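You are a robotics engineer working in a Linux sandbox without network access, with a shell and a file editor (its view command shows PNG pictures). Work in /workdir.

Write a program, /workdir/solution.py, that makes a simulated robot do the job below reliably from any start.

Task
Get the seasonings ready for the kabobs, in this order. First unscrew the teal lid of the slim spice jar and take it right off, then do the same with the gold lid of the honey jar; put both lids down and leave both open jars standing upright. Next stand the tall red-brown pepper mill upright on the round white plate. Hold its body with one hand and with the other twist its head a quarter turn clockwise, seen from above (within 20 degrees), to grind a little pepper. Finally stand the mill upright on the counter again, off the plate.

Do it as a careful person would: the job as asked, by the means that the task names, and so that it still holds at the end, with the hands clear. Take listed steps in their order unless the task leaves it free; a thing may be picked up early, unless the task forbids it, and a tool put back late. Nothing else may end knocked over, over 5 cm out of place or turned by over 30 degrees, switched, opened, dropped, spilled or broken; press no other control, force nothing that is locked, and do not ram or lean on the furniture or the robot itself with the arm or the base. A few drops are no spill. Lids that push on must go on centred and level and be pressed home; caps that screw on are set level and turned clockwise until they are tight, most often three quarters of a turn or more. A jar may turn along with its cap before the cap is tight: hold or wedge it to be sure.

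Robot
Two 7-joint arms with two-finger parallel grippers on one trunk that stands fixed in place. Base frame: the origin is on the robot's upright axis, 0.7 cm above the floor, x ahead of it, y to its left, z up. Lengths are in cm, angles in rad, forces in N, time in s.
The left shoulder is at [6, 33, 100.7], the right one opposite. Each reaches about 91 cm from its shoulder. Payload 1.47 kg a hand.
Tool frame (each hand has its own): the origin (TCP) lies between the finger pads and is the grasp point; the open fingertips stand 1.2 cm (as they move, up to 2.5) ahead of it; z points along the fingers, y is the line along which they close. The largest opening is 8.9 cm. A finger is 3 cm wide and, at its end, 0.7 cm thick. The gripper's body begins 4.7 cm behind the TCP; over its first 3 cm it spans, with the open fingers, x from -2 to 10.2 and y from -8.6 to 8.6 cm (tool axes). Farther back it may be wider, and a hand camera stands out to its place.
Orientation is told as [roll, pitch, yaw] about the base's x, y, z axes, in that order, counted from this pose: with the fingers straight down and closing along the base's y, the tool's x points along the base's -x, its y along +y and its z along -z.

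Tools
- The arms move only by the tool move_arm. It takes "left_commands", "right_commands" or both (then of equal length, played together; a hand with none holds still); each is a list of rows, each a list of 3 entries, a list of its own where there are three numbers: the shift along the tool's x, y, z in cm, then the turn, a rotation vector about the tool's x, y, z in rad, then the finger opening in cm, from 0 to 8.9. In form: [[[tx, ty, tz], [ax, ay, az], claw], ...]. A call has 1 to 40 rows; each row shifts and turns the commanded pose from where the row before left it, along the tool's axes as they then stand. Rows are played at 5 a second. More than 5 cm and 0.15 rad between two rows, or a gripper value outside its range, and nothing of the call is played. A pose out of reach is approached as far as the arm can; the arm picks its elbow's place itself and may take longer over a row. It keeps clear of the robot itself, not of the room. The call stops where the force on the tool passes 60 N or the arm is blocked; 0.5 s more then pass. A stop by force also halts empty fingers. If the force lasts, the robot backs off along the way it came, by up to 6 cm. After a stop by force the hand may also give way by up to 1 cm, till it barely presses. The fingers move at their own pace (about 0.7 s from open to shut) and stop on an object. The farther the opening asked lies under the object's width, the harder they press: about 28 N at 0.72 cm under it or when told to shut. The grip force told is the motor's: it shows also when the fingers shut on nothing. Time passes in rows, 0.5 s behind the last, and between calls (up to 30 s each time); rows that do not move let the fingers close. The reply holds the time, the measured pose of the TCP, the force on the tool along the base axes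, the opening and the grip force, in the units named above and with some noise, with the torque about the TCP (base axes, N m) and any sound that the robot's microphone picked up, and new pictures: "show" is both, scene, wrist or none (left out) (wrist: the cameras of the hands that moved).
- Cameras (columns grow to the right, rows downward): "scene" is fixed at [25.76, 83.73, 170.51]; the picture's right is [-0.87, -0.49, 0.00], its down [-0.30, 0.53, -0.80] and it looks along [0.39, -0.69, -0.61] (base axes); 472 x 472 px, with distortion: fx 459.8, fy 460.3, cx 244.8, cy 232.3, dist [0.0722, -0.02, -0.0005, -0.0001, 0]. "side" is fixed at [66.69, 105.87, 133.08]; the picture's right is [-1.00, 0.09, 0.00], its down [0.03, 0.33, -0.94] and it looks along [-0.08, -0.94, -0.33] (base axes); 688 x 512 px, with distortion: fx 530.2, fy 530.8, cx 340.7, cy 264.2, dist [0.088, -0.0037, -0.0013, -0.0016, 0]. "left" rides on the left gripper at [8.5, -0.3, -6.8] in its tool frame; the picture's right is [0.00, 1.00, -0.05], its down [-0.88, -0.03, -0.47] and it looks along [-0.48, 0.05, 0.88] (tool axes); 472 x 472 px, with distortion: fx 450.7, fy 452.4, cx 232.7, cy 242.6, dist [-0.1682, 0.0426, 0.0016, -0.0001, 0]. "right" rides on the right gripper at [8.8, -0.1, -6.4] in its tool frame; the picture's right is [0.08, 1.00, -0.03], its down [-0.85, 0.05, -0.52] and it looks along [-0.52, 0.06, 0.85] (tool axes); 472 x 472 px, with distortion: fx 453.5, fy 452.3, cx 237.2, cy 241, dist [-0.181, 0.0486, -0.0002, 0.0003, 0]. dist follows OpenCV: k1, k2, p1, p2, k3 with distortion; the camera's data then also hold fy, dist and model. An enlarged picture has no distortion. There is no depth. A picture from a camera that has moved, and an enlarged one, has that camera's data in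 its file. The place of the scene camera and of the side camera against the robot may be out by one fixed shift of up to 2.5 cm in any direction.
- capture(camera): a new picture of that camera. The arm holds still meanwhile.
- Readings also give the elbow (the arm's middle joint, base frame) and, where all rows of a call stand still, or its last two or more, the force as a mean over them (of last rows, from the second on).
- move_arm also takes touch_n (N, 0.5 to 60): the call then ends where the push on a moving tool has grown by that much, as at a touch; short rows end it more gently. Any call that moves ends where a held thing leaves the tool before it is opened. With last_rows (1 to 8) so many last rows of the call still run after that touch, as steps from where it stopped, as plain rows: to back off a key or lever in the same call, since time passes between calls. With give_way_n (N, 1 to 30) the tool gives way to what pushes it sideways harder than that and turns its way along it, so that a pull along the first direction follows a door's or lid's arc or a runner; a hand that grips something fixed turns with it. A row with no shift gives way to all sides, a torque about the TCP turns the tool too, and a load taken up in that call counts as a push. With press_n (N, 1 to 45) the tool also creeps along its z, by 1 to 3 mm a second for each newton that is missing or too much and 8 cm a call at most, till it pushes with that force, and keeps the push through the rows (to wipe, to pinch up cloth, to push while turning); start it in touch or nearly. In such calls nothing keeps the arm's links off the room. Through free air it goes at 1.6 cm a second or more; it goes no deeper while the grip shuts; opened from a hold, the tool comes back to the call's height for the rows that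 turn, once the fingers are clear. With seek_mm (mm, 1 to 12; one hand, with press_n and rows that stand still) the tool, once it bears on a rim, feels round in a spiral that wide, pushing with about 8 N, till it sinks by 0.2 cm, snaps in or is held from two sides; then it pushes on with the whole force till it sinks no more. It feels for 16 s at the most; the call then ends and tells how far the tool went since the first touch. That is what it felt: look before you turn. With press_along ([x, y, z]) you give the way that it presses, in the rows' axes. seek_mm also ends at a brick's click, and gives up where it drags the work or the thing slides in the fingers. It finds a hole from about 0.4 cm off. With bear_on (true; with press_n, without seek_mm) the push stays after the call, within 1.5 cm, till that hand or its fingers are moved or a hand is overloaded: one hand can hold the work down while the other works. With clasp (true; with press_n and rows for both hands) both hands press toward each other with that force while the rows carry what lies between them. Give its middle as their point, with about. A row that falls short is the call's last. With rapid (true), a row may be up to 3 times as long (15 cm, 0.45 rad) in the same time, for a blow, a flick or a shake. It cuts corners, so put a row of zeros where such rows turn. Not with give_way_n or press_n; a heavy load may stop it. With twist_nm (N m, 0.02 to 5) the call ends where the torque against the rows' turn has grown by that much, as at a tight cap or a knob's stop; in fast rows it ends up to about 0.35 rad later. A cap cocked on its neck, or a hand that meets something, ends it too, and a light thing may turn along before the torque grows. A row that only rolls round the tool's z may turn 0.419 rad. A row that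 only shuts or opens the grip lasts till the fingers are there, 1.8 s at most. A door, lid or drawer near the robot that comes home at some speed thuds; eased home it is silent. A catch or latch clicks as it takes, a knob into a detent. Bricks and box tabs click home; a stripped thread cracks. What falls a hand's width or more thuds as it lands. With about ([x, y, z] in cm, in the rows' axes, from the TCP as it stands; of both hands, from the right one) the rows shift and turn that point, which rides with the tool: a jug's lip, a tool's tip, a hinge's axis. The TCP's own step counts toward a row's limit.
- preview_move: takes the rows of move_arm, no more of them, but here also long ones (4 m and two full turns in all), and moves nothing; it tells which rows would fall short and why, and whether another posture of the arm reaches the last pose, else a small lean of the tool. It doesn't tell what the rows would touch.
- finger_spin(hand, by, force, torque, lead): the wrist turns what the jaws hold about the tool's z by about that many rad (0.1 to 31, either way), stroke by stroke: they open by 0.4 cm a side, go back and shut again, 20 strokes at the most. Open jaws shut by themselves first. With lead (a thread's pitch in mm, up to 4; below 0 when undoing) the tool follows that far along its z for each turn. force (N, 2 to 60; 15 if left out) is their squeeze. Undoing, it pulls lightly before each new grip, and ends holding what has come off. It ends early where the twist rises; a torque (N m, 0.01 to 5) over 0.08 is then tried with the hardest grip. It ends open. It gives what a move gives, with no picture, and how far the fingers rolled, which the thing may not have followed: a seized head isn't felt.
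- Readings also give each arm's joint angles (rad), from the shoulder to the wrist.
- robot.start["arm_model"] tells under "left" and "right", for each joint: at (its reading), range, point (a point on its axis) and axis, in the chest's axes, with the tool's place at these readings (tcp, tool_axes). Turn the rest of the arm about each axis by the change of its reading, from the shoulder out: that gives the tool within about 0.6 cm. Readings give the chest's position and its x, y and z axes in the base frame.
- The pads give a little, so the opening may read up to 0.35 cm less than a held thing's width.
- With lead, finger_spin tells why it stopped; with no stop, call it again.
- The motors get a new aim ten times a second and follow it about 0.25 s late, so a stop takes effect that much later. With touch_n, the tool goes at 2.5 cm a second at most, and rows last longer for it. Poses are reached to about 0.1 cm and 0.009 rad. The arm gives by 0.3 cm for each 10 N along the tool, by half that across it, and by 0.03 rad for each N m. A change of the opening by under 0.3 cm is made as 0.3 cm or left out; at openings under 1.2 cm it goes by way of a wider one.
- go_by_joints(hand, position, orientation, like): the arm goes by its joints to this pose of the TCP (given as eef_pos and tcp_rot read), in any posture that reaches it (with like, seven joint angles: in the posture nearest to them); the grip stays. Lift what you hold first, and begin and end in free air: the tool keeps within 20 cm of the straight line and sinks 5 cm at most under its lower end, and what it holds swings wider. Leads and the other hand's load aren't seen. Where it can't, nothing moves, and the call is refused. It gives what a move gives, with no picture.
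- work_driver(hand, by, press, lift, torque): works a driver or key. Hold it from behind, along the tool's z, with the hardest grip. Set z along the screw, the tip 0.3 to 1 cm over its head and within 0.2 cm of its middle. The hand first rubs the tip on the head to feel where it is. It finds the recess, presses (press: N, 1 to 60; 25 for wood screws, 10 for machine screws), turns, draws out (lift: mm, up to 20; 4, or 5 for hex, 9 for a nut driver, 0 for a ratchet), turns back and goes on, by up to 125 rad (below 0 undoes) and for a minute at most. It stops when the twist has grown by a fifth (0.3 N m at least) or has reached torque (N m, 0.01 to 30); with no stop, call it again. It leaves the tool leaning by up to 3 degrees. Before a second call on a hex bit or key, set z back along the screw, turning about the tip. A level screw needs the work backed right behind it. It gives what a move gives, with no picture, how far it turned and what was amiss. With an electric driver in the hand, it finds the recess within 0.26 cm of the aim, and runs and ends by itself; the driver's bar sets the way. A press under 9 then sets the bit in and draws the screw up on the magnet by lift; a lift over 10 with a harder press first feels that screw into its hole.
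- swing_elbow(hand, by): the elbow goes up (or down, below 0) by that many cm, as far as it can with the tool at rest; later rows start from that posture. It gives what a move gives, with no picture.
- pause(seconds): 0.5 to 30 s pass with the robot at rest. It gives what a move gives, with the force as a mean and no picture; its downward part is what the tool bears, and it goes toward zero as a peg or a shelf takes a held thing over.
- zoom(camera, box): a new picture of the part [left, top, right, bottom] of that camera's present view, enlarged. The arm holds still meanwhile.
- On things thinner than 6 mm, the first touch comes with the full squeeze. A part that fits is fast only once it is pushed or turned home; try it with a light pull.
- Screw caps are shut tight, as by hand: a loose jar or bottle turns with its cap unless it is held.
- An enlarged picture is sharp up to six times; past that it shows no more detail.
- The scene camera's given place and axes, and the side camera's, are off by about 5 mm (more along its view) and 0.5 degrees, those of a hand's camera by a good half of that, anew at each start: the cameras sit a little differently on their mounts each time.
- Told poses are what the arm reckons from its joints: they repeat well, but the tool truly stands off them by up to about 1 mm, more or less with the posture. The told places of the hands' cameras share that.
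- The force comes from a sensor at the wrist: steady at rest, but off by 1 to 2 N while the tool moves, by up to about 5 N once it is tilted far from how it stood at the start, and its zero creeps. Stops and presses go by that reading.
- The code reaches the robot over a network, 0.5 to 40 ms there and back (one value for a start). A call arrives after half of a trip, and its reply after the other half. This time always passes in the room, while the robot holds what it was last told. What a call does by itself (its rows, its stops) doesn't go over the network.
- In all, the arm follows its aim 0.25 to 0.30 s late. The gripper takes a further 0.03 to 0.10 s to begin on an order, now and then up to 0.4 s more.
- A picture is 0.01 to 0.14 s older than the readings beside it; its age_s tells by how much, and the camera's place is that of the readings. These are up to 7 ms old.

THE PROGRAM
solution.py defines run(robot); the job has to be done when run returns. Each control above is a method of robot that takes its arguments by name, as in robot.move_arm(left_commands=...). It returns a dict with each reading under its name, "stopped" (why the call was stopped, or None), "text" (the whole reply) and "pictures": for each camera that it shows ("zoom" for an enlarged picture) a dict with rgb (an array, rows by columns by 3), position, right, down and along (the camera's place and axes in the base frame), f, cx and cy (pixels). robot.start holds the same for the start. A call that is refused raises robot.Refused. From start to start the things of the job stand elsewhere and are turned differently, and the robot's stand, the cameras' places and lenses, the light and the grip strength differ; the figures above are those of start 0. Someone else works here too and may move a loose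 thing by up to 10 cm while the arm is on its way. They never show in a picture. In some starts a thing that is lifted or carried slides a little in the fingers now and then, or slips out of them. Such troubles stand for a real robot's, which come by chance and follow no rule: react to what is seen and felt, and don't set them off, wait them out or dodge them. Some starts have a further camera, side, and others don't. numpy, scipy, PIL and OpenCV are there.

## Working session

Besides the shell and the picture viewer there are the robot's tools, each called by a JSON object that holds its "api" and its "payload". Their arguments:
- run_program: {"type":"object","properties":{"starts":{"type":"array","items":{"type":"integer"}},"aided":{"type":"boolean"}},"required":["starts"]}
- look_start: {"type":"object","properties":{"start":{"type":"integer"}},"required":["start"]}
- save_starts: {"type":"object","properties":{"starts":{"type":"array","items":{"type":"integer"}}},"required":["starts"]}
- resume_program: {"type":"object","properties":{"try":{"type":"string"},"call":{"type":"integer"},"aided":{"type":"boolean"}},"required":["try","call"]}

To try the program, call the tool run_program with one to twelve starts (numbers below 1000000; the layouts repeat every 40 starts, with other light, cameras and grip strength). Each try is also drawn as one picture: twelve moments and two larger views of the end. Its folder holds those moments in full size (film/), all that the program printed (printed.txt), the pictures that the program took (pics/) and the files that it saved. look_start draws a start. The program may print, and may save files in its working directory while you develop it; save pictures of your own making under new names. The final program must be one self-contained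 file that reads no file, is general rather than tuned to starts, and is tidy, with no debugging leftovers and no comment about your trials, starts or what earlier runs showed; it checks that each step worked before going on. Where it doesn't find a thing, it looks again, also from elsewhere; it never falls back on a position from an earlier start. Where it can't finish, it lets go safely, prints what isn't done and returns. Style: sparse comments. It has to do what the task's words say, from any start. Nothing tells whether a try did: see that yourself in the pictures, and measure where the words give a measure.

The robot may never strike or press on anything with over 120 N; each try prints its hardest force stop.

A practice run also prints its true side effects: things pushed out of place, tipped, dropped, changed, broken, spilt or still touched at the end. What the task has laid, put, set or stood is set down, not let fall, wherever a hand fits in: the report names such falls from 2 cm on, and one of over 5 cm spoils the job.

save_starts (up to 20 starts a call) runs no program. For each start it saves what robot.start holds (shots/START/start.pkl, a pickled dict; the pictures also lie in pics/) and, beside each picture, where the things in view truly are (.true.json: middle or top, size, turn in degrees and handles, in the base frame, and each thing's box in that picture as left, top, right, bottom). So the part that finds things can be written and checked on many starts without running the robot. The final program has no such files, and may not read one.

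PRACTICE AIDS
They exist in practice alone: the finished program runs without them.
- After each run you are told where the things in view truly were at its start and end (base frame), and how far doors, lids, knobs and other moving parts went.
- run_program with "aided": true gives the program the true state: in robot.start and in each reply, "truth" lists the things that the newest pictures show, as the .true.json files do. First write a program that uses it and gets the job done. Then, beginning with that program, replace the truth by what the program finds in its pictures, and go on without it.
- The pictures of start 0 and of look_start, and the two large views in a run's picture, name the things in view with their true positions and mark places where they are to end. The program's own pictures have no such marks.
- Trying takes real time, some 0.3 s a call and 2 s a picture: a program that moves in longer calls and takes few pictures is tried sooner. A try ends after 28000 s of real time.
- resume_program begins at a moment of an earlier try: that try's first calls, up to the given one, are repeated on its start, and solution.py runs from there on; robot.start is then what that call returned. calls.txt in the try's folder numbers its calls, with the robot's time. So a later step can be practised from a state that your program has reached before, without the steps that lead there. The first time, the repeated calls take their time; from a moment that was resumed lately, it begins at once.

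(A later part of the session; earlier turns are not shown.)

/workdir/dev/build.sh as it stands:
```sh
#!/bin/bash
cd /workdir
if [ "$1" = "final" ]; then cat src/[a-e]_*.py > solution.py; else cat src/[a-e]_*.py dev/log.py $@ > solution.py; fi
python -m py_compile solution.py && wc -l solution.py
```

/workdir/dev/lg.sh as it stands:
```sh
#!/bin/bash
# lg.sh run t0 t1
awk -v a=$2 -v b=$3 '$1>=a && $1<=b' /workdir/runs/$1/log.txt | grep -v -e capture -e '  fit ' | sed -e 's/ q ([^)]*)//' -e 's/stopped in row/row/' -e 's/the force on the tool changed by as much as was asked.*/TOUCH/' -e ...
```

```bash
cd /workdir && cat src/d_plan.py
```

```text
# ---------------------------------------------------------------- planning

STROKE = 76
QUARTER_TURN = 90
CARRY_LIFT = 1.3
PASSING_LIFT = 4.3
LID_LIFT = 2.5
LID_HOVER = 1.8
CLUTTER_HEIGHT = 6
IN_PLACE = 3.5
MOVE_COST = 12
LAST_RESORT_COST = 500
SKEWS = (0, -15, 15, -30, 30, -45, 45)


@dataclass(frozen=True)
class Grip:
    """How the fingers take a thing: TCP height over its foot, pitch, width there, TCP short of its axis."""
    height: float
    pitch: float
    width: float
    short: float = 0.0
    cost: float = 0.0

    @property
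    def opening(self):
        return min(self.width + 3.6, WIDE_OPEN)

    def pose(self, xy, foot, heading):
        return make_pose(xy - self.short * unit(heading), foot + self.height, heading, self.pitch)


@dataclass(eq=False)
class Thing:
    name: str
    radius: float
    height: float
    shape: Shape
    carry_grips: tuple = ()
    hold_grip: Grip = None
    lid: object = None
    may_turn: float = 360.0
    turned: float = 0.0
    xy: np.ndarray = None
    home: np.ndarray = None
    floor: float = 0.0

    @property
    def mark(self):
        """The shape by which it is found, and that shape's height over the counter."""
        return (self.lid.shape, self.floor + LID_SEAT) if self.lid else (self.shape, self.floor)

    @property
    def flat(self):
        return self.height < 2.5

    def gap(self, other, xy):
        """The room between this thing and the other one, if that stood at xy."""
        return length(xy - self.xy) - self.radius - other.radius

    def stray(self, xy):
        """How far xy is from where the thing stood before the robot first moved it."""
        return length(xy - (self.xy if self.home is None else self.home))


@dataclass
class Plan:
    """A step: its cost, the spheres that it sweeps and what the job needs to carry it out."""
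    cost: float = np.inf
    step: str = ""
    details: tuple = ()
    sweep: tuple = ()


def cheapest(plans):
    return min(plans, key=lambda plan: plan.cost, default=Plan())


def tightness(clearance, least, roomy, weight):
    return np.where(clearance < least, np.inf, weight * ramp(clearance, roomy, least) ** 2)


def way_in(pose):
    """The poses by which the fingers come in along their axis: a first look, a last look, the grip."""
    back = -tool_axes(pose)[..., 2]
    way = np.stack([pose] * 3, -2)
    way[..., 0, :3] += 15 * back
    way[..., 0, 2] = np.maximum(way[..., 0, 2], pose[..., 2] + 11)
    way[..., 1, :3] += 7 * back
    return way


def way_down(pose, heading):
    """The poses by which the fingers come from above, leaning along the heading while they are high."""
    way = pose[..., None, :] + [change(z=8, pitch=-15), change(z=2.6), change()]
    way[..., 0, 3] = heading
    return way


@contextmanager
def supposing(thing, xy):
    actual, thing.xy = thing.xy, xy
    yield
    thing.xy = actual


def gather(*spheres):
    return np.vstack([np.reshape(group, (-1, 4)) for group in spheres])


class Planner:
    """Chooses hands, headings and places from which each step has room."""

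    def __init__(self, counter, arms, things):
        self.counter, self.arms, self.things = counter, arms, things
        *self.jars, self.mill, self.plate = things[:4]
        spots = counter.place(*np.mgrid[4:40:2, -110:110:2].reshape(2, -1, 1))
        reach = np.min([length(spots - arm.shoulder[:2]) for arm in arms], 0)
        usable = (counter.room_at(spots) > 0) & (reach < 88) & (spots[:, 0] > 0)
        self.spots, self.reach = spots[usable], reach[usable]
        self.doubts, self.shifted = defaultdict(float), []

    def besides(self, *skipped):
        return [thing for thing in self.things if thing not in skipped]

    def movable(self, *skipped):
        return [thing for thing in self.besides(self.plate, *skipped) if thing.carry_grips]

    def displaced(self, *skipped):
        """The things that have to go back to where they stood."""
        return [thing for thing in self.besides(*skipped)
                if thing in (self.plate, *self.jars) and thing.stray(thing.xy) > IN_PLACE]

    def grip_pose(self, arm, grip, skew, xy, floor=0.0):
        return grip.pose(xy, self.counter.z + floor, arm.outward(xy) + skew)

    def carry_poses(self, thing, arm, grip, skew, xy):
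        """The hand turns with the arm's swing, as far as the thing may be turned."""
        swing = arm.outward(xy) - arm.outward(thing.xy) + thing.turned
        return self.grip_pose(arm, grip, skew - swing + swing.clip(-thing.may_turn, thing.may_turn), xy, thing.floor)

    def clearance(self, spheres, thing, xy=None):
        xy = thing.xy if xy is None else xy
        beside = np.hypot(spheres[..., 0] - xy[..., :1], spheres[..., 1] - xy[..., 1:]) - thing.radius
        above = spheres[..., 2] - self.counter.z - thing.floor - thing.height
        return (np.hypot(beside.clip(0), above.clip(0)) - spheres[..., 3]).min(-1, initial=np.inf)

    def pose_cost(self, arm, poses, gap, things):
        cost = tightness(arm.slack(poses), 0, 3, 4)
        able = np.isfinite(cost)
        spheres = arm.spheres(poses[able], gap)
        height, radii = spheres[..., 2] - self.counter.z, spheres[..., 3]
        over_top = np.hypot((-self.counter.depth(spheres) - 1.5).clip(0), height.clip(0)) - radii
        by_clutter = np.hypot(self.counter.room_at(spheres), (height - CLUTTER_HEIGHT).clip(0)) - radii
        cost[able] += tightness(over_top.min(-1), 0.3, 0.6, 1) + 3 * (ramp(by_clutter, 1, -2) ** 2).sum(-1)
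        cost[able] += tightness((length(spheres[..., :2] - arm.partner.shoulder[:2]) - radii).min(-1), 8, 12, 4)
        for thing in things:
            cost[able] += tightness(self.clearance(spheres, thing), 0.6, 3.5, 6)
        return cost

    def way_cost(self, arm, way, gap, things):
        poses = np.concatenate([way, (way[..., 1:, :] + way[..., :-1, :]) / 2], -2)
        cost = np.full(way.shape[:-2], np.inf)
        able = arm.slack(way).min(-1) > 0
        cost[able] = self.pose_cost(arm, poses[able], gap, things).max(-1)
        return cost

    def grip_cost(self, arm, grip, poses, things):
        """The cost of coming in with open fingers and of shutting them."""
        cost = self.way_cost(arm, way_in(poses), grip.opening, things)
        able = np.isfinite(cost)
        cost[able] = np.maximum(cost[able], self.pose_cost(arm, poses[able], grip.width, things))
        return cost

    def body_cost(self, thing, xy, things):
        cost = 4 * ramp(self.counter.depth(xy), 7.5, 3) + 10 * ramp(self.counter.room_at(xy) - thing.radius, 3, -1) ** 2
        for other in things:
            squeeze = tightness(other.gap(thing, xy), min(1.2, other.gap(thing, thing.xy) - 0.1), 4, 6)
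            cost = cost + (squeeze.clip(0, 14) if other.flat else squeeze)
        return cost

    def standing_cost(self, thing, xy, things, keep_free):
        cost = tightness(self.counter.depth(xy), 5.9, 10, 3)
        cost += tightness(self.counter.room_at(xy) - thing.radius, 2, 5, 4)
        for other in things:
            cost += tightness(other.gap(thing, xy), 2.2, 10, 4)
        for other in self.displaced(thing):
            cost += self.trespass(thing, xy, other)
        return cost + self.hindrance(thing, xy, keep_free)

    def trespass(self, thing, xy, owner):
        """The cost of standing where another thing has to go back to."""
        return 2.5 * MOVE_COST * ramp(owner.stray(xy) - owner.radius - thing.radius, 4, 1)

    def hindrance(self, thing, xy, keep_free):
        return 2.5 * MOVE_COST * ramp(self.clearance(keep_free, thing, xy), 4, 1)

    def body_sweep(self, thing, path):
        return np.column_stack([at_height(path, self.counter.z + 1), np.full(len(path), thing.radius)])

    def carry(self, thing, goals, goal_cost, ignored=()):
        """The best way to take a thing low over the counter, round the others, to one of the goals."""
        over_plate = thing.floor > 0 or thing is self.mill and len(goals) == 1
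        things = self.besides(thing, *ignored, *[self.plate] * over_plate)
        goals, goal_cost = goals[np.isfinite(goal_cost)], goal_cost[np.isfinite(goal_cost)]
        if not len(goals):
            return Plan()
        nodes = np.vstack([thing.xy, self.spots, goals])
        a, b = cKDTree(nodes).query_pairs(3.2, output_type="ndarray").T
        body_cost = self.body_cost(thing, nodes, things)
        best = Plan()
        for grip, skew, arm in product(thing.carry_grips, SKEWS, self.arms):
            poses = self.carry_poses(thing, arm, grip, skew, nodes)
            fixed = MOVE_COST + grip.cost + 0.04 * abs(skew) + self.doubts[thing, arm, grip, skew]
            fixed += self.grip_cost(arm, grip, poses[:1], things)[0]
            if fixed + goal_cost.min() >= best.cost:
                continue
            toll = 0.12 + 0.08 * (body_cost + self.pose_cost(arm, poses + change(z=CARRY_LIFT), grip.width, things))
            weights = (length(nodes[a] - nodes[b]) + 0.01) * (toll[a] + toll[b]) / 2
            ok = np.isfinite(weights)
            graph = csr_matrix((weights[ok], (a[ok], b[ok])), (len(nodes),) * 2)
            travel, previous = dijkstra(graph, directed=False, indices=0, return_predecessors=True)
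            leaving = self.grip_cost(arm, grip, poses[-len(goals):], things)
            total = fixed + travel[-len(goals):] + leaving + goal_cost
            if total.min() < best.cost:
                route = [len(nodes) - len(goals) + total.argmin()]
                while route[0]:
                    route.insert(0, previous[route[0]])
                path = nodes[route]
                path[1:-1] = (path[:-2] + path[1:-1] + path[2:]) / 3
                sweep = gather(arm.spheres(poses[route], grip.width), self.body_sweep(thing, path),
                               arm.spheres(way_in(poses[[0, route[-1]]]), grip.opening))
                best = Plan(total.min(), "carry", (thing, arm, grip, skew, path), sweep)
        return best

    def home_spots(self, thing, things):
        goals = np.vstack([thing.home, self.spots[thing.stray(self.spots) < IN_PLACE - 0.8]])
        cost = 2 * thing.stray(goals) + tightness(self.counter.room_at(goals) - thing.radius, 0, 1.5, 3)
        for other in things:
            cost += tightness(other.gap(thing, goals), 0.6, 2, 3)
        return goals, cost

    def put_aside(self, thing, keep_free, ignored=()):
        things = self.besides(thing, *ignored)
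        goals, cost = self.spots, self.standing_cost(thing, self.spots, things, keep_free)
        cost += 0.2 * (self.reach - 68).clip(0)
        if thing in self.jars:
            cost += 2 * (thing.stray(goals) - 50).clip(0) + 2 * MOVE_COST * (thing not in self.displaced())
        if thing in self.displaced():
            homes, home_cost = self.home_spots(thing, things)
            home_cost += self.hindrance(thing, homes, keep_free) - MOVE_COST
            goals, cost = np.vstack([goals, homes]), np.r_[cost, home_cost]
        cost[self.clearance(keep_free, thing, goals) < 2.5] = np.inf
        return self.carry(thing, goals, cost, ignored)

    def relay(self, thing, keep_free):
        """Takes a thing to where it can be gripped in other ways, toward the middle if possible."""
        cost = self.standing_cost(thing, self.spots, self.besides(thing), keep_free) + LAST_RESORT_COST
        cost += 0.4 * abs(self.spots[:, 1]) + tightness(self.reach, 46, 56, 10)
        cost[length(self.spots - thing.xy) < 6] = np.inf
        return self.carry(thing, self.spots, cost)

    def put_back(self, thing, ignored=()):
        if thing is self.plate:
            return self.slide(thing.home[None], np.zeros(1), ignored)
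        return self.carry(thing, *self.home_spots(thing, self.besides(thing, *ignored)), ignored)

    def lid_way(self, arm, jar, xy, holder_heading):
        """Down to the lid and through one stroke, with the hand's camera turned away from the holder."""
        z = self.counter.z + LID_SEAT + 0.1 + fingertip(2 * jar.lid.radius)
        first, last = holder_heading - STROKE / 2, holder_heading + STROKE / 2
        way = way_down(make_pose(xy, z, first, 90), np.clip(arm.outward(xy), first, last))
        return np.concatenate([way, way[..., -1:, :] + [change(heading=STROKE / 2), change(heading=STROKE)]], -2)

    def lid_route(self, arm, start, other_hand, jar, things, keep_free):
        """The poses that take a lid from over its jar to just over a free place."""
        width, distance = 2 * jar.lid.radius, length(self.spots - start[:2])
        cost = self.standing_cost(jar.lid, self.spots, things, keep_free)
        cost += 0.2 * distance + tightness(distance - jar.radius - jar.lid.radius, 2.5, 6, 3)
        if jar not in self.displaced():
            cost += self.trespass(jar.lid, self.spots, jar)
        paths = np.linspace(start[None, :2], self.spots, 30, axis=1)
        for thing in things:
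            if not thing.flat:
                gaps = thing.gap(jar.lid, paths)
                cost += tightness(gaps.min(1), min(2.2, gaps[0, 0] - 0.1), 4, 4)
        order = np.argsort(cost)[:150]
        spots, cost, distance = self.spots[order], cost[order], distance[order]
        aside = (spots - start[:2]) * (1 - 0.8 * (1 - 10 / distance.clip(1)).clip(0))[:, None]
        plans = []
        for heading in start[3] + np.arange(-120, 31, 30):
            turned = np.clip(heading, start[3] - STROKE, start[3])
            route = np.stack(np.broadcast_arrays(
                make_pose(start[:2], start[2], turned, 90), make_pose(start[:2] + aside, start[2] - 1, turned, 90),
                make_pose(spots, self.counter.z + fingertip(width) + LID_HOVER, heading, 90)), 1)
            route[:, 1:, 4] -= np.clip(3 * (1.5 - arm.slack(route[:, 1:])), 0, [25, 12])
            poses = np.hstack([np.linspace(route[:, k], route[:, k + 1], 9 + 8 * k, axis=1)[:, 1:] for k in (0, 1)])
            total = cost + self.pose_cost(arm, poses, width + 1.5, things).max(1)
            total += 0.01 * abs(heading - start[3]) + 0.2 * (90 - route[:, 2, 4])
            for k in np.argsort(total):
                if total[k] >= cheapest(plans).cost:
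                    break
                down = route[k, 2] - change(z=LID_HOVER)
                up = np.linspace(route[k, 1], arm.hover(route[k, 1], self.counter.z), 6)
                spheres = arm.spheres(np.vstack([poses[k], down, up]), width + 1.5, jar.lid.radius)
                apart = length(spheres[3:, :, None, :3] - other_hand[:, :3]) - spheres[3:, :, 3:] - other_hand[:, 3]
                least = min(apart.min(), self.clearance(spheres[7:], jar, start[:2]).min(),
                            *(self.clearance(spheres[7:], thing).min() for thing in things))
                plans.append(Plan(total[k] + tightness(least, 0.7, 2.5, 5), "", route[k], gather(spheres)))
        return cheapest(plans)

    def opening(self, jar, keep_free, ignored=()):
        """Opens the jar where it stands, or first takes it to where both hands get at it."""
        things, grip = self.besides(jar, *ignored), jar.hold_grip
        spots = np.vstack([jar.xy, self.spots])
        lid_room = self.standing_cost(jar.lid, self.spots, things, keep_free).clip(0, MOVE_COST)
        near = cKDTree(self.spots)
        choices, costs = list(product(self.arms, SKEWS)), []
        for holder, skew in choices:
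            turner, hold = holder.partner, self.grip_pose(holder, grip, skew, spots)
            cost = self.grip_cost(holder, grip, hold, things)
            cost += self.way_cost(turner, self.lid_way(turner, jar, spots, hold[:, 3]), WIDE_OPEN, things)
            beside = spots[:, None] + 11 * unit(hold[:, 3:4] + np.arange(-90, 91, 30))
            cost += 0.5 * lid_room[near.query(beside)[1]].min(1)
            costs.append(cost + 0.04 * abs(skew) + self.doubts[jar, holder, grip, skew])
        work, picks = np.min(costs, 0), np.argmin(costs, 0)

        def unscrewing(k):
            holder, skew = choices[picks[k]]
            turner, hold = holder.partner, self.grip_pose(holder, grip, skew, spots[k])
            way = self.lid_way(turner, jar, spots[k], hold[3])
            lid = self.lid_route(turner, way[-1] + change(z=LID_LIFT), holder.spheres(hold, grip.width),
                                 jar, things, keep_free)
            sweep = gather(holder.spheres(way_in(hold), grip.opening), turner.spheres(way, WIDE_OPEN), lid.sweep)
            return Plan(0.5 * max(lid.cost - MOVE_COST, 0), "unscrew", (jar, holder, grip, skew), sweep)

        best = unscrewing(0)
        best.cost += work[0] + self.hindrance(jar, spots[:1], keep_free)[0] * (jar.home is None)
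        goal_cost = work[1:] + self.standing_cost(jar, self.spots, things, keep_free)
        goal_cost += 0.5 * MOVE_COST * (jar.stray(self.spots) > IN_PLACE - 0.8)
        for _ in range(4):
            moved = self.carry(jar, self.spots, goal_cost, ignored)
            if moved.cost >= best.cost:
                break
            goal = moved.details[-1][-1]
            there = unscrewing(length(spots - goal).argmin())
            moved.cost, moved.sweep = moved.cost + there.cost, gather(moved.sweep, there.sweep)
            best = cheapest([best, moved])
            if there.cost < 2:
                break
            goal_cost[length(self.spots - goal) < 4.5] += there.cost
        return best

    def head_way(self, arm, xy, pitch, skew):
        """Down to the mill's head and through the quarter turn, clockwise from above."""
        heading = arm.outward(xy) + skew
        start = make_pose(xy, self.counter.z + PLATE_FLOOR + HEAD_HEIGHT + 0.6, heading + QUARTER_TURN / 2, pitch)
        way = way_down(start, heading)
        return np.concatenate([way, way[..., -1:, :] - np.outer([0.5, 1], change(heading=QUARTER_TURN))], -2)

    def grinding_cost(self, xy, things):
        """For each place of the mill: the cost of grinding there, and the hands' best choices."""
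        grip, costs, picks = self.mill.hold_grip, [], []
        turns = list(product((90, 75, 62), (0, -25, 25)))
        for holder in self.arms:
            turner = holder.partner
            hold = np.array([self.grip_cost(holder, grip, self.grip_pose(holder, grip, skew, xy, PLATE_FLOOR), things)
                             + 0.04 * abs(skew) + self.doubts[self.mill, holder, grip, skew] for skew in SKEWS])
            turn = np.array([self.way_cost(turner, self.head_way(turner, xy, pitch, skew), WIDE_OPEN, things)
                             + 0.04 * (90 - pitch + abs(skew)) for pitch, skew in turns])
            stretch = tightness(87.5 - length(xy - holder.shoulder[:2]), 0, 5, 8)
            costs.append(hold.min(0) + turn.min(0) + stretch)
            picks.append([(holder, grip, SKEWS[h], turns[t]) for h, t in zip(hold.argmin(0), turn.argmin(0))])
        return np.min(costs, 0), [picks[arm][k] for k, arm in enumerate(np.argmin(costs, 0))]

    def slide(self, goals, goal_cost, ignored=()):
        """The best straight drag of the plate, under two fingertips, to one of the goals."""
        plate, things = self.plate, self.besides(self.plate, *ignored)
        paths = np.linspace(np.broadcast_to(plate.xy, goals.shape), goals, 9, axis=1)
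        room = self.counter.room_at(paths)
        cost = goal_cost + MOVE_COST + 0.25 * length(goals - plate.xy)
        cost = cost + 3 * (np.minimum(room[:, [0, -1]].min(1), plate.radius + 1) - room.min(1)).clip(0)
        for thing in things:
            gaps = thing.gap(plate, paths)
            cost = cost + tightness(gaps[:, 1:].min(1), min(0.8, gaps[0, 0] - 0.1), 3.5, 6)
        plans = []
        for arm, grip, skew in product(self.arms, plate.carry_grips, SKEWS[:5]):
            poses = grip.pose(paths, self.counter.z, arm.outward(paths[:, 4:5]) + skew)
            total = cost + self.way_cost(arm, poses[:, ::4], grip.width, things) + 0.04 * abs(skew) + grip.cost
            total += self.way_cost(arm, way_in(poses[:, [0, -1]]), grip.width, things).max(1)
            k = total.argmin()
            choice = plate, arm, grip, skew
            sweep = gather(self.body_sweep(plate, paths[k]), arm.spheres(poses[k], grip.width))
            plans.append(Plan(total[k] + self.doubts[choice], "slide", (*choice, goals[k]), sweep))
        return cheapest(plans)

    def grinding(self, ignored=()):
        """Grinds where the plate lies, or first slides the plate to where both hands get at it."""
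        plate, mill = self.plate, self.mill
        fits = (self.counter.depth(self.spots) > plate.radius - 0.5) & \
            (self.counter.room_at(self.spots) > plate.radius + 1.5)
        spots = np.vstack([plate.xy, self.spots[fits]]) if mill.floor == 0 else mill.xy[None]
        costs, picks = self.grinding_cost(spots, self.besides(mill, plate, *ignored))

        def sweep(k):
            holder, grip, skew, _ = picks[k]
            hold = self.grip_pose(holder, grip, skew, spots[k], PLATE_FLOOR)
            return gather(holder.spheres(way_in(hold), grip.opening), self.body_sweep(plate, spots[k:k + 1]))

        here = Plan(costs[0], "grind", (mill, *picks[0]), sweep(0))
        if mill.floor > 0:
            return here
        slid = self.slide(spots, costs + MOVE_COST / 2, ignored)
        if here.cost <= slid.cost:
            return here
        slid.sweep = gather(slid.sweep, sweep(length(spots - slid.details[-1]).argmin()))
        return slid

    def grinding_room(self):
        plan = self.grinding(self.movable())
        return plan.sweep if np.isfinite(plan.cost) else self.body_sweep(self.plate, self.plate.xy[None])

    def onto_plate(self, ignored=()):
        return self.carry(self.mill, self.plate.xy[None], np.zeros(1), ignored)

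    def cost_ahead(self, keep_free):
        """What the next part of the job costs with nothing set aside."""
        for jar in self.jars:
            if jar.lid:
                return self.opening(jar, keep_free).cost
        plan = self.grinding()
        with supposing(self.plate, plan.details[-1] if plan.step == "slide" else self.plate.xy):
            return plan.cost + self.onto_plate().cost

    def tidying(self, keep_free):
        """Puts an open jar back at once, if it is no more in the way there than where it stands."""
        all_open = not any(jar.lid for jar in self.jars)
        for jar in self.displaced(self.plate, *self.shifted):
            if all_open or not jar.lid and self.clearance(keep_free, jar, jar.home) > 2.5:
                plan = self.put_back(jar)
                with supposing(jar, jar.home):
                    then = self.cost_ahead(keep_free) if np.isfinite(plan.cost) else np.inf
                if then < self.cost_ahead(keep_free) + MOVE_COST / 2:
                    return plan
        return None

    def with_room(self, make_plan, subject, keep_free):
        """The plan itself or, where other things are in its way, one that sets one of them aside."""
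        loose = self.movable(subject)
        direct, ideal = make_plan(()), make_plan(loose)
        if direct.cost < ideal.cost + 1.5 * MOVE_COST:
            return direct
        options = [direct]
        for thing in loose:
            for plan, extra in ((make_plan([thing]), 0), (ideal, 2 * MOVE_COST)):
                worthwhile = plan.cost + extra + MOVE_COST < cheapest(options).cost
                if worthwhile and self.clearance(plan.sweep, thing) < 2.5:
                    aside = self.put_aside(thing, gather(plan.sweep, keep_free))
                    aside.cost += plan.cost + extra + MOVE_COST * max(self.shifted.count(thing) - 1, 0)
                    options.append(aside)
        if np.isinf(cheapest(options).cost) and subject in self.movable():
            return self.relay(subject, keep_free)
        return cheapest(options)
```

```bash
cd /workdir && cp solution.py dev/final_v5.py && rm -rf src_v5 && cp -r src src_v5 && dev/build.sh dev/keep.py
```

```text
1633 solution.py
```

{"api": "run_program", "payload": {"starts": [2020,2024], "aided": true}}

```text
start 2020: the program ran to its end; ended at 582 s after 318 calls; force stops 0; side effects: none; picture: runs/030_start2020/film.png
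truly, at the start (base frame, cm): spice jar middle [58.7, 7.1, 95.9], turned 93.0 degrees; honey jar middle [67.6, -3.7, 95.7], turned -113.0 degrees; pepper mill middle [66.0, -35.0, 100.7], turned -122.0 degrees; side plate middle [68.8, 42.4, 91.9], turned -105.0 degrees; head of the pepper mill middle [66.0, -35.0, 112.0], turned to -0.0 degrees (shut 0.0, open 360.0); long counter top [88.3, -1.9, 90.9], turned -2.0 degrees; lid middle [58.7, 7.1, 100.3], turned 93.0 degrees; lid middle [67.6, -3.7, 100.1], turned -113.0 degrees
truly, at the end (base frame, cm): spice jar middle [58.8, 7.2, 95.9], turned 101.0 degrees; honey jar middle [66.6, -2.5, 95.7], turned -112.0 degrees; pepper mill middle [69.8, 25.3, 100.7], turned -80.0 degrees; side plate middle [68.8, 43.5, 91.9], turned -98.0 degrees; head of the pepper mill middle [69.8, 25.3, 112.0], turned to 86.6 degrees (shut 0.0, open 360.0); long counter top [88.3, -1.9, 90.9], turned -2.0 degrees
truly, parts that move: head of the pepper mill turns from 0 (shut) to 360 (open) degrees: -0 at the start, -0 to 86.6 on the way, 86.6 at the end; kitchen scale tare button slides from 0 (shut) to 2 (open) mm: -0 at the start, -0 to -0 on the way, -0 at the end; baking drawer slides from 0 (shut) to 360 (open) mm: 0 at the start, 0 to 0 on the way, 0 at the end; pantry drawer slides from 0 (shut) to 360 (open) mm: 0 at the start, 0 to 0 on the way, 0 at the end; cutlery drawer slides from 0 (shut) to 360 (open) mm: 0 at the start, 0 to 0 on the way, 0 at the end; foil drawer slides from 0 (shut) to 360 (open) mm: 0 at the start, 0 to 0 on the way, 0 at the end
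367 Setback: the pepper mill did not get to its place
582 Done.

start 2024: the program ran to its end; ended at 441 s after 243 calls; force stops 0; side effects: none; picture: runs/030_start2024/film.png
truly, at the start (base frame, cm): spice jar middle [55.7, 21.0, 95.8], turned -170.0 degrees; honey jar middle [64.2, 10.0, 95.6], turned -93.0 degrees; pepper mill middle [70.0, -24.2, 100.7], turned -33.0 degrees; side plate middle [57.0, 41.9, 91.8], turned -98.0 degrees; head of the pepper mill middle [70.0, -24.2, 112.0], turned to -0.0 degrees (shut 0.0, open 360.0); long counter top [85.8, 5.1, 90.9], turned 6.0 degrees; lid middle [55.7, 21.0, 100.3], turned -170.0 degrees; lid middle [64.2, 10.0, 100.1], turned -93.0 degrees
truly, at the end (base frame, cm): spice jar middle [55.5, 20.8, 95.8], turned -162.0 degrees; honey jar middle [64.2, 10.0, 95.6], turned -94.0 degrees; pepper mill middle [59.3, 58.2, 100.7], turned 31.0 degrees; side plate middle [57.2, 41.9, 91.8], turned -98.0 degrees; head of the pepper mill middle [59.3, 58.2, 112.0], turned to 89.3 degrees (shut 0.0, open 360.0); long counter top [85.8, 5.1, 90.9], turned 6.0 degrees
truly, parts that move: head of the pepper mill turns from 0 (shut) to 360 (open) degrees: -0 at the start, -0 to 89.3 on the way, 89.3 at the end; kitchen scale tare button slides from 0 (shut) to 2 (open) mm: -0 at the start, -0 to -0 on the way, -0 at the end; baking drawer slides from 0 (shut) to 360 (open) mm: 0 at the start, 0 to 0 on the way, 0 at the end; cutlery drawer slides from 0 (shut) to 360 (open) mm: 0 at the start, 0 to 0 on the way, 0 at the end; pantry drawer slides from 0 (shut) to 360 (open) mm: 0 at the start, 0 to 0 on the way, 0 at the end; foil drawer slides from 0 (shut) to 360 (open)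 mm: 42.7 at the start, 42.7 to 42.7 on the way, 42.7 at the end
442 Done.
```

```bash
cd /workdir && dev/build.sh final && ls runs | tail -3
```

```text
1550 solution.py
029_start2032
030_start2020
030_start2024
```

```bash
cd /workdir && dev/lg.sh 030_start2020 325 400 230; echo; awk '$1>=350 && $1<=368' runs/030_start2020/log.txt | cut -c1-420 | grep -v capture
```

```text
 326.7 #185 l 7  (67.88 23.27 120.34 0.35 60.09) gap 5.57 F (0.1 0.2 0.4) T (-0.03 0.04 -0.01)  
 328.7 #186 l 7  (54.02 25.94 126.37 -9.54 47.03) gap 8.87 F (0.3 0.0 0.2) T (0.00 0.05 0.00)  
 328.7    locate plate True (65.80 24.09) ERR (0.00 -0.01) z 90.84
 328.7 ## plan carry c37 pepper mill right h16.3 p25 0 (66.0 -35.0) (65.8 24.1) cpu 3
 336.0 #188 r 14  (51.43 -11.81 126.59 25.19 46.97) gap 8.87 F (-0.1 0.4 -0.5) T (-0.05 -0.06 -0.05)  
 336.0    locate honey jar True (62.53 -6.48) ERR (0.13 -0.08) z 90.84
 338.5 #190 r 9  (53.69 -34.67 126.50 -1.50 47.09) gap 8.87 F (-0.1 0.2 -0.4) T (-0.04 -0.06 -0.03)  
 338.5    locate pepper mill True (65.95 -34.95) ERR (-0.05 0.05) z 90.84
 341.2 #192 l 10  (43.23 54.51 126.78 30.10 51.90) gap 8.87 F (0.5 0.5 0.3) T (-0.08 0.08 -0.01)  
 343.2 #193 r 7  (52.07 -34.48 118.13 -2.15 24.91) gap 7.95 F (0.0 0.3 -0.5) T (-0.04 -0.07 -0.05)  
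 343.2    locate pepper mill True (65.95 -34.95) ERR (-0.05 0.05) z 90.84
 345.1 #195 r 6  (59.35 -34.72 110.12 -2.15 25.03) gap 7.95 F (0.1 0.2 -0.9) T (-0.03 -0.12 -0.03)  
 345.1    locate pepper mill True (65.90 -34.91) ERR (-0.10 0.09) z 90.84
 346.7 #197 r 5  (65.70 -34.91 107.06 -1.63 25.03) gap 7.95 F (-0.2 0.3 -0.5) T (-0.04 -0.08 -0.04)  
 348.4 #198 r 1  (65.69 -34.92 107.15 -1.71 24.97) gap 4.44 F (-0.2 0.3 -0.7) T (-0.04 -0.10 -0.08)  
 350.0 #199 r 5  (65.63 -34.93 111.41 -1.71 24.97) gap 4.44 F (-0.1 0.3 -2.8) T (-0.05 -0.09 -0.04)  
 353.4 #200 r 14  (72.92 -6.95 111.34 21.15 24.91) gap 4.44 F (-0.2 0.0 -2.8) T (0.01 -0.10 -0.02)  
 357.8 #201 r 40 touch3 (72.87 -7.03 107.28 21.23 24.91) gap 4.44 F (-0.2 0.5 -0.5) T (0.04 -0.11 -0.09) row 19 (right hand): TOUCH
 359.4 #202 r 5  (72.87 -6.87 111.59 21.26 25.37) gap 4.44 F (0.0 0.3 -2.7) T (-0.01 -0.08 -0.04)  
 362.8 #203 r 15  (66.74 19.80 111.58 41.41 24.62) gap 4.44 F (-0.6 0.3 -2.7) T (0.01 -0.07 -0.08)  right hand out of reach, approached as far as the arm can: row 14 (row 14: joint 1 at its end (1 is at the shoulder); short by 1.8
 366.8 #204 r 17  (72.76 -6.93 111.70 21.26 24.97) gap 4.35 F (-0.1 0.8 -2.9) T (-0.03 -0.09 -0.10)  
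 366.8 ## Setback: the pepper mill did not get to its place
 371.4 #205 r 40 touch3 (72.77 -7.01 107.33 21.17 25.03) gap 4.35 F (0.1 0.0 -0.5) T (0.02 -0.07 -0.03) row 21 (right hand): TOUCH
 372.6 #206 r 1  (72.77 -7.01 107.33 21.17 25.03) gap 7.31 F (0.0 0.1 -0.6) T (0.01 -0.08 -0.01)  
 374.4 #207 r 6  (60.05 -11.88 120.60 21.18 25.08) gap 7.31 F (0.2 0.2 -0.6) T (0.00 -0.09 -0.04)  
 377.5 #208 r 13  (43.17 -54.47 126.85 -30.07 51.78) gap 8.87 F (0.3 0.1 -0.1) T (-0.04 0.02 -0.02)  
 381.1 #209 r 15  (61.38 -11.60 126.63 21.04 46.97) gap 8.87 F (-0.2 0.3 -0.3) T (-0.04 -0.06 -0.04)  
 381.1    locate pepper mill True (73.11 -7.07) ERR (-0.09 0.03) z 90.84
 381.1 ## plan carry c32 honey jar left h6.6 p50 15 (62.5 -6.5) (66.7 -2.6) cpu 2
 385.8 #211 l 12  (53.83 26.52 126.45 -8.63 46.80) gap 8.87 F (0.3 0.0 0.4) T (-0.01 0.07 -0.01)  
 385.8    locate plate True (65.74 24.09) ERR (-0.06 -0.01) z 90.84
 389.3 #213 r 13  (43.37 -54.52 126.74 -29.86 52.13) gap 8.87 F (-0.1 0.2 -0.4) T (-0.05 -0.05 -0.01)  
 392.3 #214 l 12  (52.88 -2.97 108.91 -19.80 50.06) gap 8.87 F (0.4 0.0 0.7) T (0.02 0.10 -0.01)  
 392.3    locate honey jar True (62.55 -6.39) ERR (0.15 0.01) z 90.84
 393.9 #216 l 5  (57.78 -4.68 102.75 -19.80 50.06) gap 8.87 F (0.2 0.2 0.3) T (-0.02 0.05 -0.02)  
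 393.9    locate honey jar True (62.48 -6.43) ERR (0.08 -0.03) z 90.84
 395.6 #218 l 5  (61.99 -6.30 97.56 -19.90 50.12) gap 8.87 F (0.3 -0.1 0.9) T (0.02 0.10 -0.01)  
 397.3 #219 l 1  (61.96 -6.25 97.52 -19.90 50.12) gap 6.93 F (0.5 0.0 0.6) T (0.01 0.08 -0.04)  
 398.9 #220 l 5  (61.99 -6.14 101.82 -20.03 50.01) gap 6.93 F (0.1 0.1 -2.3) T (0.00 0.05 -0.01)  
 400.0 #221 l 2  (66.07 -2.46 101.80 -15.32 49.66) gap 6.93 F (-0.2 -0.3 -2.1) T (0.05 0.04 0.03)  

 350.0 #199 r move 5  (65.63 -34.93 111.41 -1.71 24.97) gap 4.44 F (-0.1 0.3 -2.8) T (-0.05 -0.09 -0.04) q (1.8 -1.6 -1.1 2.2 -2.2 1.3 0.9)  
 353.4 #200 r move 14  (72.92 -6.95 111.34 21.15 24.91) gap 4.44 F (-0.2 0.0 -2.8) T (0.01 -0.10 -0.02) q (2.5 -1.5 -1.2 1.8 -2.2 1.1 0.8)  
 357.8 #201 r move 40 {'touch_n': 3} (72.87 -7.03 107.28 21.23 24.91) gap 4.44 F (-0.2 0.5 -0.5) T (0.04 -0.11 -0.09) q (2.4 -1.5 -1.3 1.8 -2.3 1.0 0.9) stopped in row 19 (right hand): the force on the tool changed by as much as was asked; the commanded pose now lies on the row's line, as far along as the tool got 
 359.4 #202 r move 5  (72.87 -6.87 111.59 21.26 25.37) gap 4.44 F (0.0 0.3 -2.7) T (-0.01 -0.08 -0.04) q (2.5 -1.5 -1.2 1.8 -2.2 1.1 0.8)  
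 362.8 #203 r move 15  (66.74 19.80 111.58 41.41 24.62) gap 4.44 F (-0.6 0.3 -2.7) T (0.01 -0.07 -0.08) q (3.1 -1.2 -1.6 1.3 -2.0 0.7 0.8)  right hand out of reach, approached as far as the arm can: row 14 (row 14: joint 1 at its end (1 is at the shoulder); short by 1.8 cm and 0.017 rad)
 366.8 #204 r move 17  (72.76 -6.93 111.70 21.26 24.97) gap 4.35 F (-0.1 0.8 -2.9) T (-0.03 -0.09 -0.10) q (2.4 -1.1 -1.5 1.7 -2.0 0.8 1.0)  
 366.8 ## Setback: the pepper mill did not get to its place
```

```bash
cd /workdir && grep -n -i -E "plan|carry" runs/030_start2024/log.txt | cut -c1-200; sed -n 150,270p runs/029_start2024/calls.txt | tr '\n' ';'
```

```text
61:  43.9 ## plan carry c26 spice jar right h4.6 p25 -15 (55.8 21.0) (59.3 -4.0) cpu 2
96:  91.6 ## plan unscrew c0 spice jar left h5.2 p12 0 (59.5 -4.0)  cpu 2
152: 171.5 ## plan unscrew c3 honey jar right h5.2 p12 -30 (64.3 10.0)  cpu 2
218: 253.5 ## plan slide c21 plate left h3.3 p60 0 (57.0 41.8) (57.7 32.0) cpu 3
238: 276.9 ## plan carry c29 pepper mill right h16.3 p25 0 (69.9 -24.2) (57.8 31.9) cpu 4
273: 319.7 ## plan grind c0 pepper mill right h7.0 p14 0 (58.1 32.0) (90.0 0.0) cpu 0
305: 355.1 ## plan carry c5 pepper mill left h16.3 p25 -15 (58.1 31.9) (59.0 58.3) cpu 1
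329: 385.7 ## plan slide c15 plate left h3.3 p60 0 (57.8 31.9) (57.0 41.9) cpu 1
359: 407.7 ## plan carry c19 spice jar right h4.6 p25 -15 (59.5 -3.9) (55.7 21.0) cpu 0
150 270.9 s move_arm;151 273.1 s move_arm;152 275.1 s move_arm;153 275.1 s capture;154 282.0 s move_arm;155 282.0 s capture;156 284.1 s move_arm;157 284.1 s capture;158 286.3 s move_arm;159 288.3 s move_arm;160 288.3 s capture;161 291.0 s move_arm;162 291.0 s capture;163 292.8 s move_arm;164 294.6 s move_arm;165 296.1 s move_arm;166 301.6 s move_arm;167 306.2 s move_arm;168 308.6 s move_arm;169 311.3 s move_arm;170 315.0 s move_arm;171 322.8 s move_arm;172 326.9 s move_arm;173 328.1 s move_arm;174 330.0 s move_arm;175 332.6 s move_arm;176 335.6 s move_arm;177 335.6 s capture;178 342.3 s move_arm;179 342.3 s capture;180 344.8 s move_arm;181 344.8 s capture;182 347.0 s move_arm;183 349.4 s move_arm;184 349.4 s capture;185 351.3 s move_arm;186 351.3 s capture;187 352.9 s move_arm;188 354.7 s move_arm;189 356.3 s move_arm;190 361.3 s move_arm;191 366.1 s move_arm;192 368.5 s move_arm;193 371.4 s move_arm;194 375.6 s move_arm;195 376.8 s move_arm;196 378.6 s move_arm;197 380.6 s move_arm;198 380.6 s capture;199 385.2 s move_arm;200 389.2 s go_by_joints;201 392.4 s move_arm;202 392.4 s capture;203 395.5 s move_arm;204 401.3 s move_arm;205 401.4 s capture;206 403.4 s move_arm;207 403.4 s capture;208 405.1 s move_arm;209 406.9 s move_arm;210 409.2 s move_arm;211 411.6 s move_arm;212 413.2 s move_arm;213 417.0 s move_arm;214 417.9 s move_arm;215 420.3 s move_arm;216 422.5 s move_arm;217 423.6 s move_arm;218 426.7 s move_arm;219 428.8 s move_arm;220 428.8 s capture;221 434.6 s move_arm;222 437.4 s move_arm;223 437.4 s capture;224 439.7 s move_arm;225 439.7 s capture;226 441.8 s move_arm;227 443.5 s move_arm;228 444.9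 s move_arm;229 448.1 s move_arm;230 452.5 s move_arm;231 453.5 s move_arm;232 455.3 s move_arm;233 457.3 s move_arm;234 457.3 s capture;235 461.0 s move_arm;236 461.0 s capture;237 463.4 s move_arm;238 463.4 s capture;239 466.1 s move_arm;240 466.1 s capture;241 467.6 s move_arm;242 469.9 s move_arm;243 469.9 s capture;244 473.4 s move_arm;245 474.5 s move_arm;246 476.7 s move_arm;247 478.7 s move_arm;248 478.7 s capture;249 482.8 s move_arm;250 482.8 s capture;251 484.6 s move_arm;252 486.9 s move_arm;253 487.0 s capture;254 488.8 s move_arm;255 488.8 s capture;256 490.6 s move_arm;257 491.8 s move_arm;258 492.8 s move_arm;259 495.8 s move_arm;260 496.9 s move_arm;261 498.1 s move_arm;262 500.5 s move_arm;263 502.4 s move_arm;264 502.5 s capture;265 504.2 s move_arm;266 504.3 s capture;267 506.9 s move_arm;268 506.9 s capture;269 509.8 s move_arm;270 511.0 s move_arm;
```

```bash
cd /workdir && awk '$1>=225 && $1<=382' runs/030_start2020/log.txt | grep -E " r (move|go)" | sed -e 's/gap.* q / q /' | cut -c1-150; cat dev/log.py | head -90
```

```text
 225.6 #130 r move 1  (62.59 -6.42 101.59 3.01 90.11)  q (2.9 -1.0 -1.8 1.1 -0.9 1.7 0.8)  
 227.0 #131 r move 4  (62.54 -6.43 101.52 -72.91 90.11)  q (3.0 -0.9 -1.9 1.1 -0.8 1.6 2.1)  
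 228.5 #132 r move 1  (62.55 -6.40 101.54 -72.91 90.11)  q (3.0 -0.9 -1.9 1.1 -0.8 1.7 2.1)  
 231.2 #133 r move 11  (62.55 -6.44 101.62 3.19 90.23)  q (2.9 -1.0 -1.8 1.1 -0.9 1.7 0.8)  
 232.2 #134 r move 2  (62.62 -6.48 101.93 3.07 90.23)  q (2.9 -1.0 -1.8 1.1 -0.9 1.7 0.8)  
 233.0 #135 r move 1  (62.56 -6.43 101.62 3.19 90.23)  q (2.9 -1.0 -1.8 1.1 -0.9 1.7 0.8)  
 233.9 #136 r move 1  (62.57 -6.43 101.53 3.19 90.23)  q (2.9 -1.0 -1.8 1.1 -0.9 1.7 0.8)  
 235.3 #137 r move 4  (62.59 -6.43 101.59 -73.20 90.23)  q (3.0 -0.9 -1.9 1.1 -0.8 1.6 2.1)  
 237.0 #138 r move 1  (62.57 -6.42 101.60 -72.63 90.17)  q (3.0 -0.9 -1.9 1.1 -0.8 1.7 2.1)  
 239.8 #139 r move 11  (62.57 -6.46 101.66 3.30 90.17)  q (2.9 -1.0 -1.8 1.1 -0.9 1.7 0.8)  
 240.7 #140 r move 2  (62.57 -6.47 102.29 3.19 90.17)  q (3.0 -0.9 -1.8 1.0 -0.9 1.7 0.8)  
 242.1 #141 r move 4 {'touch_n': 6} (62.57 -6.42 104.04 3.07 90.17)  q (3.0 -0.9 -1.8 1.0 -0.9 1.8 0.8)  
 243.8 #142 r move 10  (64.74 0.23 103.42 3.12 78.20)  q (3.1 -1.1 -1.6 1.0 -1.3 1.7 0.9)  right hand out of reach, approached as far as the arm can: 
 246.6 #143 r move 40 {'touch_n': 3} (64.79 0.19 101.29 3.09 78.37)  q (3.0 -1.1 -1.6 1.1 -1.3 1.7 0.9) stopped in row 11 (right hand): the force on t
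 247.8 #144 r move 38 {'touch_n': 3} (64.74 0.23 101.21 3.10 78.20)  q (3.0 -1.1 -1.6 1.1 -1.3 1.7 0.9) stopped in row 3 (right hand): the force on th
 249.4 #145 r move 37 {'touch_n': 3} (64.73 0.18 100.38 2.96 77.91)  q (3.0 -1.1 -1.6 1.1 -1.3 1.6 1.0) stopped in row 5 (right hand): the force on th
 250.3 #146 r move 1  (64.72 0.25 100.51 3.07 77.91)  q (3.0 -1.1 -1.6 1.1 -1.3 1.6 1.0)  
 251.3 #147 r move 7  (64.82 0.29 103.32 2.96 77.62)  q (3.1 -1.1 -1.6 1.0 -1.3 1.7 0.9)  right hand out of reach, approached as far as the arm can: r
 252.9 #148 r move 5  (57.11 -4.47 120.08 2.98 77.62)  q (3.1 -0.8 -1.5 0.9 -1.2 2.0 0.8)  
 256.4 #149 r move 14  (43.24 -54.45 126.85 -29.96 51.90)  q (1.4 -1.2 -0.5 1.8 -1.4 1.9 0.8)  
 269.2 #156 r move 9  (53.71 -34.72 126.61 -2.19 47.03)  q (1.8 -1.1 -0.7 1.9 -1.4 1.7 0.8)  
 275.0 #159 r move 10  (58.70 -21.41 111.55 29.28 67.88)  q (2.2 -1.2 -1.0 1.7 -1.2 1.6 0.4)  
 277.2 #161 r move 5  (61.44 -19.92 104.17 29.00 68.00)  q (2.2 -1.3 -1.2 1.8 -1.3 1.5 0.4)  
 279.6 #163 r move 5  (63.60 -18.68 97.59 28.96 68.11)  q (2.2 -1.3 -1.3 1.8 -1.4 1.4 0.5)  
 281.3 #164 r move 1  (63.61 -18.71 97.57 28.98 68.00)  q (2.2 -1.3 -1.3 1.8 -1.4 1.4 0.5)  
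 282.9 #165 r move 5  (63.66 -18.68 101.90 29.30 68.00)  q (2.2 -1.3 -1.2 1.8 -1.4 1.5 0.4)  
 284.9 #166 r move 7  (72.30 -7.07 101.80 36.18 67.88)  q (2.8 -1.2 -1.4 1.2 -1.4 1.5 0.2)  
 289.5 #167 r move 40 {'touch_n': 3} (72.17 -7.00 97.59 36.26 67.88)  q (2.7 -1.3 -1.4 1.3 -1.5 1.4 0.3) stopped in row 21 (right hand): the force on 
 291.1 #168 r move 5  (72.27 -7.08 101.93 36.77 68.00)  q (2.8 -1.2 -1.4 1.2 -1.4 1.5 0.2)  
 293.3 #169 r move 8  (58.48 6.77 101.93 52.04 68.28)  q (2.8 -1.2 -1.3 1.5 -1.4 1.5 0.3)  
 298.0 #170 r move 40 {'touch_n': 3} (58.51 6.83 97.58 52.04 68.00)  q (2.8 -1.3 -1.4 1.6 -1.4 1.4 0.4) stopped in row 21 (right hand): the force on t
 299.1 #171 r move 1  (58.51 6.83 97.58 52.04 68.00)  q (2.8 -1.3 -1.4 1.6 -1.4 1.4 0.4)  
 301.3 #172 r move 8  (55.21 2.25 120.18 51.97 68.11)  q (2.9 -1.0 -1.2 1.1 -1.2 1.8 0.2)  
 303.3 #173 r move 7  (48.83 -0.33 126.52 37.66 46.97)  q (2.5 -1.0 -0.9 1.7 -1.3 1.5 0.7)  
 311.1 #177 r move 14  (43.03 -54.52 126.78 -30.33 52.01)  q (1.5 -1.2 -0.5 1.8 -1.4 2.0 0.8)  
 336.0 #188 r move 14  (51.43 -11.81 126.59 25.19 46.97)  q (2.2 -1.1 -0.7 1.8 -1.3 1.6 0.7)  
 338.5 #190 r move 9  (53.69 -34.67 126.50 -1.50 47.09)  q (1.8 -1.2 -0.6 1.8 -1.4 1.8 0.8)  
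 343.2 #193 r move 7  (52.07 -34.48 118.13 -2.15 24.91)  q (1.6 -1.6 -0.7 2.5 -1.8 1.4 1.0)  
 345.1 #195 r move 6  (59.35 -34.72 110.12 -2.15 25.03)  q (1.6 -1.7 -1.0 2.5 -2.1 1.3 1.0)  
 346.7 #197 r move 5  (65.70 -34.91 107.06 -1.63 25.03)  q (1.8 -1.7 -1.2 2.3 -2.3 1.2 1.0)  
 348.4 #198 r move 1  (65.69 -34.92 107.15 -1.71 24.97)  q (1.8 -1.7 -1.2 2.3 -2.3 1.2 1.0)  
 350.0 #199 r move 5  (65.63 -34.93 111.41 -1.71 24.97)  q (1.8 -1.6 -1.1 2.2 -2.2 1.3 0.9)  
 353.4 #200 r move 14  (72.92 -6.95 111.34 21.15 24.91)  q (2.5 -1.5 -1.2 1.8 -2.2 1.1 0.8)  
 357.8 #201 r move 40 {'touch_n': 3} (72.87 -7.03 107.28 21.23 24.91)  q (2.4 -1.5 -1.3 1.8 -2.3 1.0 0.9) stopped in row 19 (right hand): the force on
 359.4 #202 r move 5  (72.87 -6.87 111.59 21.26 25.37)  q (2.5 -1.5 -1.2 1.8 -2.2 1.1 0.8)  
 362.8 #203 r move 15  (66.74 19.80 111.58 41.41 24.62)  q (3.1 -1.2 -1.6 1.3 -2.0 0.7 0.8)  right hand out of reach, approached as far as the arm can
 366.8 #204 r move 17  (72.76 -6.93 111.70 21.26 24.97)  q (2.4 -1.1 -1.5 1.7 -2.0 0.8 1.0)  
 371.4 #205 r move 40 {'touch_n': 3} (72.77 -7.01 107.33 21.17 25.03)  q (2.4 -1.1 -1.5 1.8 -2.1 0.7 1.1) stopped in row 21 (right hand): the force on
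 372.6 #206 r move 1  (72.77 -7.01 107.33 21.17 25.03)  q (2.4 -1.1 -1.5 1.8 -2.1 0.7 1.1)  
 374.4 #207 r move 6  (60.05 -11.88 120.60 21.18 25.08)  q (1.9 -1.0 -1.1 2.1 -1.7 0.9 1.0)  
 377.5 #208 r move 13  (43.17 -54.47 126.85 -30.07 51.78)  q (1.2 -1.1 -0.6 1.9 -1.2 1.8 0.8)  
 381.1 #209 r move 15  (61.38 -11.60 126.63 21.04 46.97)  q (2.2 -0.8 -1.1 1.5 -1.1 1.3 0.6)  


# ---- development logging
import time as _time
_R = {}
def _f(v): return '(' + ' '.join('%.1f' % x for x in np.ravel(v)) + ')'
def _f2(v): return '(' + ' '.join('%.2f' % x for x in np.ravel(v)) + ')'
_LOG = open('log.txt', 'w')
def _log(*a):
    print('%6.1f' % _R.get('time', 0), *a, file=_LOG, flush=True)
_print = print
def _say(*a):
    _log('##', *a); _print('%.0f' % _R.get('time', 0), *a)
_call = Arm.call
_T = {}
_N = [0]
def _logged_call(self, control, **kw):
    try:
        r = _call(self, control, **kw)
    except Setback as e:
        _log('REFUSED', control, e); raise
    _N[0] += 1
    _R.update({k: v for k, v in r.items() if k == 'time'})
    for t in (r.get('truth') or []):
        if isinstance(t, dict) and 'name' in t: _T[t['name']] = t
    if control == 'capture':
        _log('#%d' % _N[0], self.name, 'capture')
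    else:
        n = len(kw.get(self.name + '_commands', []))
        _log('#%d' % _N[0], self.name[0], control[:4], n, {k: v for k, v in kw.items() if k.endswith('_n') or k.endswith('_nm')} or '', _f2(self.pose), 'gap %.2f' % self.read('finger_gap'),
             'F', _f(self.read('wrist_force')), 'T', _f2(self.read('torque')), 'q', _f(self.read('joint angles')), r.get('stopped') or '',
             " ".join(l[:160] for l in r["text"].split("\n") if "sound" in l.lower() or "heard" in l.lower() or "out of reach" in l))
    return r
Arm.call = _logged_call
_NAMES = {'spice jar': 'spice jar', 'honey jar': 'honey jar', 'pepper mill': 'pepper mill', 'plate': 'side plate'}
_locate = Job.locate
def _logged_locate(self, thing, *a, **k):
    ok = _locate(self, thing, *a, **k)
    t = _T.get(_NAMES.get(thing.name))
    _log('   locate', thing.name, ok, _f2(thing.xy) if thing.xy is not None else None, 'ERR ' + _f2(thing.xy - t['centre'][:2]) if t and ok and 'centre' in t else '', 'z %.2f' % self.counter.z)
    return ok
Job.locate = _logged_locate
_fit = Shape.fit
def _logged_fit(self, views, foot):
    r = _fit(self, views, foot)
    if r[0] > 0.2: _log('      fit', self.colour, 'share %.2f' % r[0], _f2(r[1]), 'dz %.2f' % (r[1][2] - foot[2]), 'size %.3f' % r[2])
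    return r
Shape.fit = _logged_fit
_next = Job.next_plan
def _logged_next(self):
    t0 = _time.process_time()
    p = _next(self)
    if p is not None and p.details:
        d = p.details
        _log('## plan', p.step, 'c%.0f' % p.cost, d[0].name, d[1].name, 'h%.1f p%d' % (d[2].height, d[2].pitch), d[3], _f(d[0].xy), _f(np.reshape(d[4], (-1, 2))[-1]) if len(d) > 4 else '', 'cpu %.0f' % (_time.process_time() - t0))
    return p
Job.next_plan = _logged_next

def print(*a, **k):
    if 'file' in k: _print(*a, **k)
    else: _say(*a)
```

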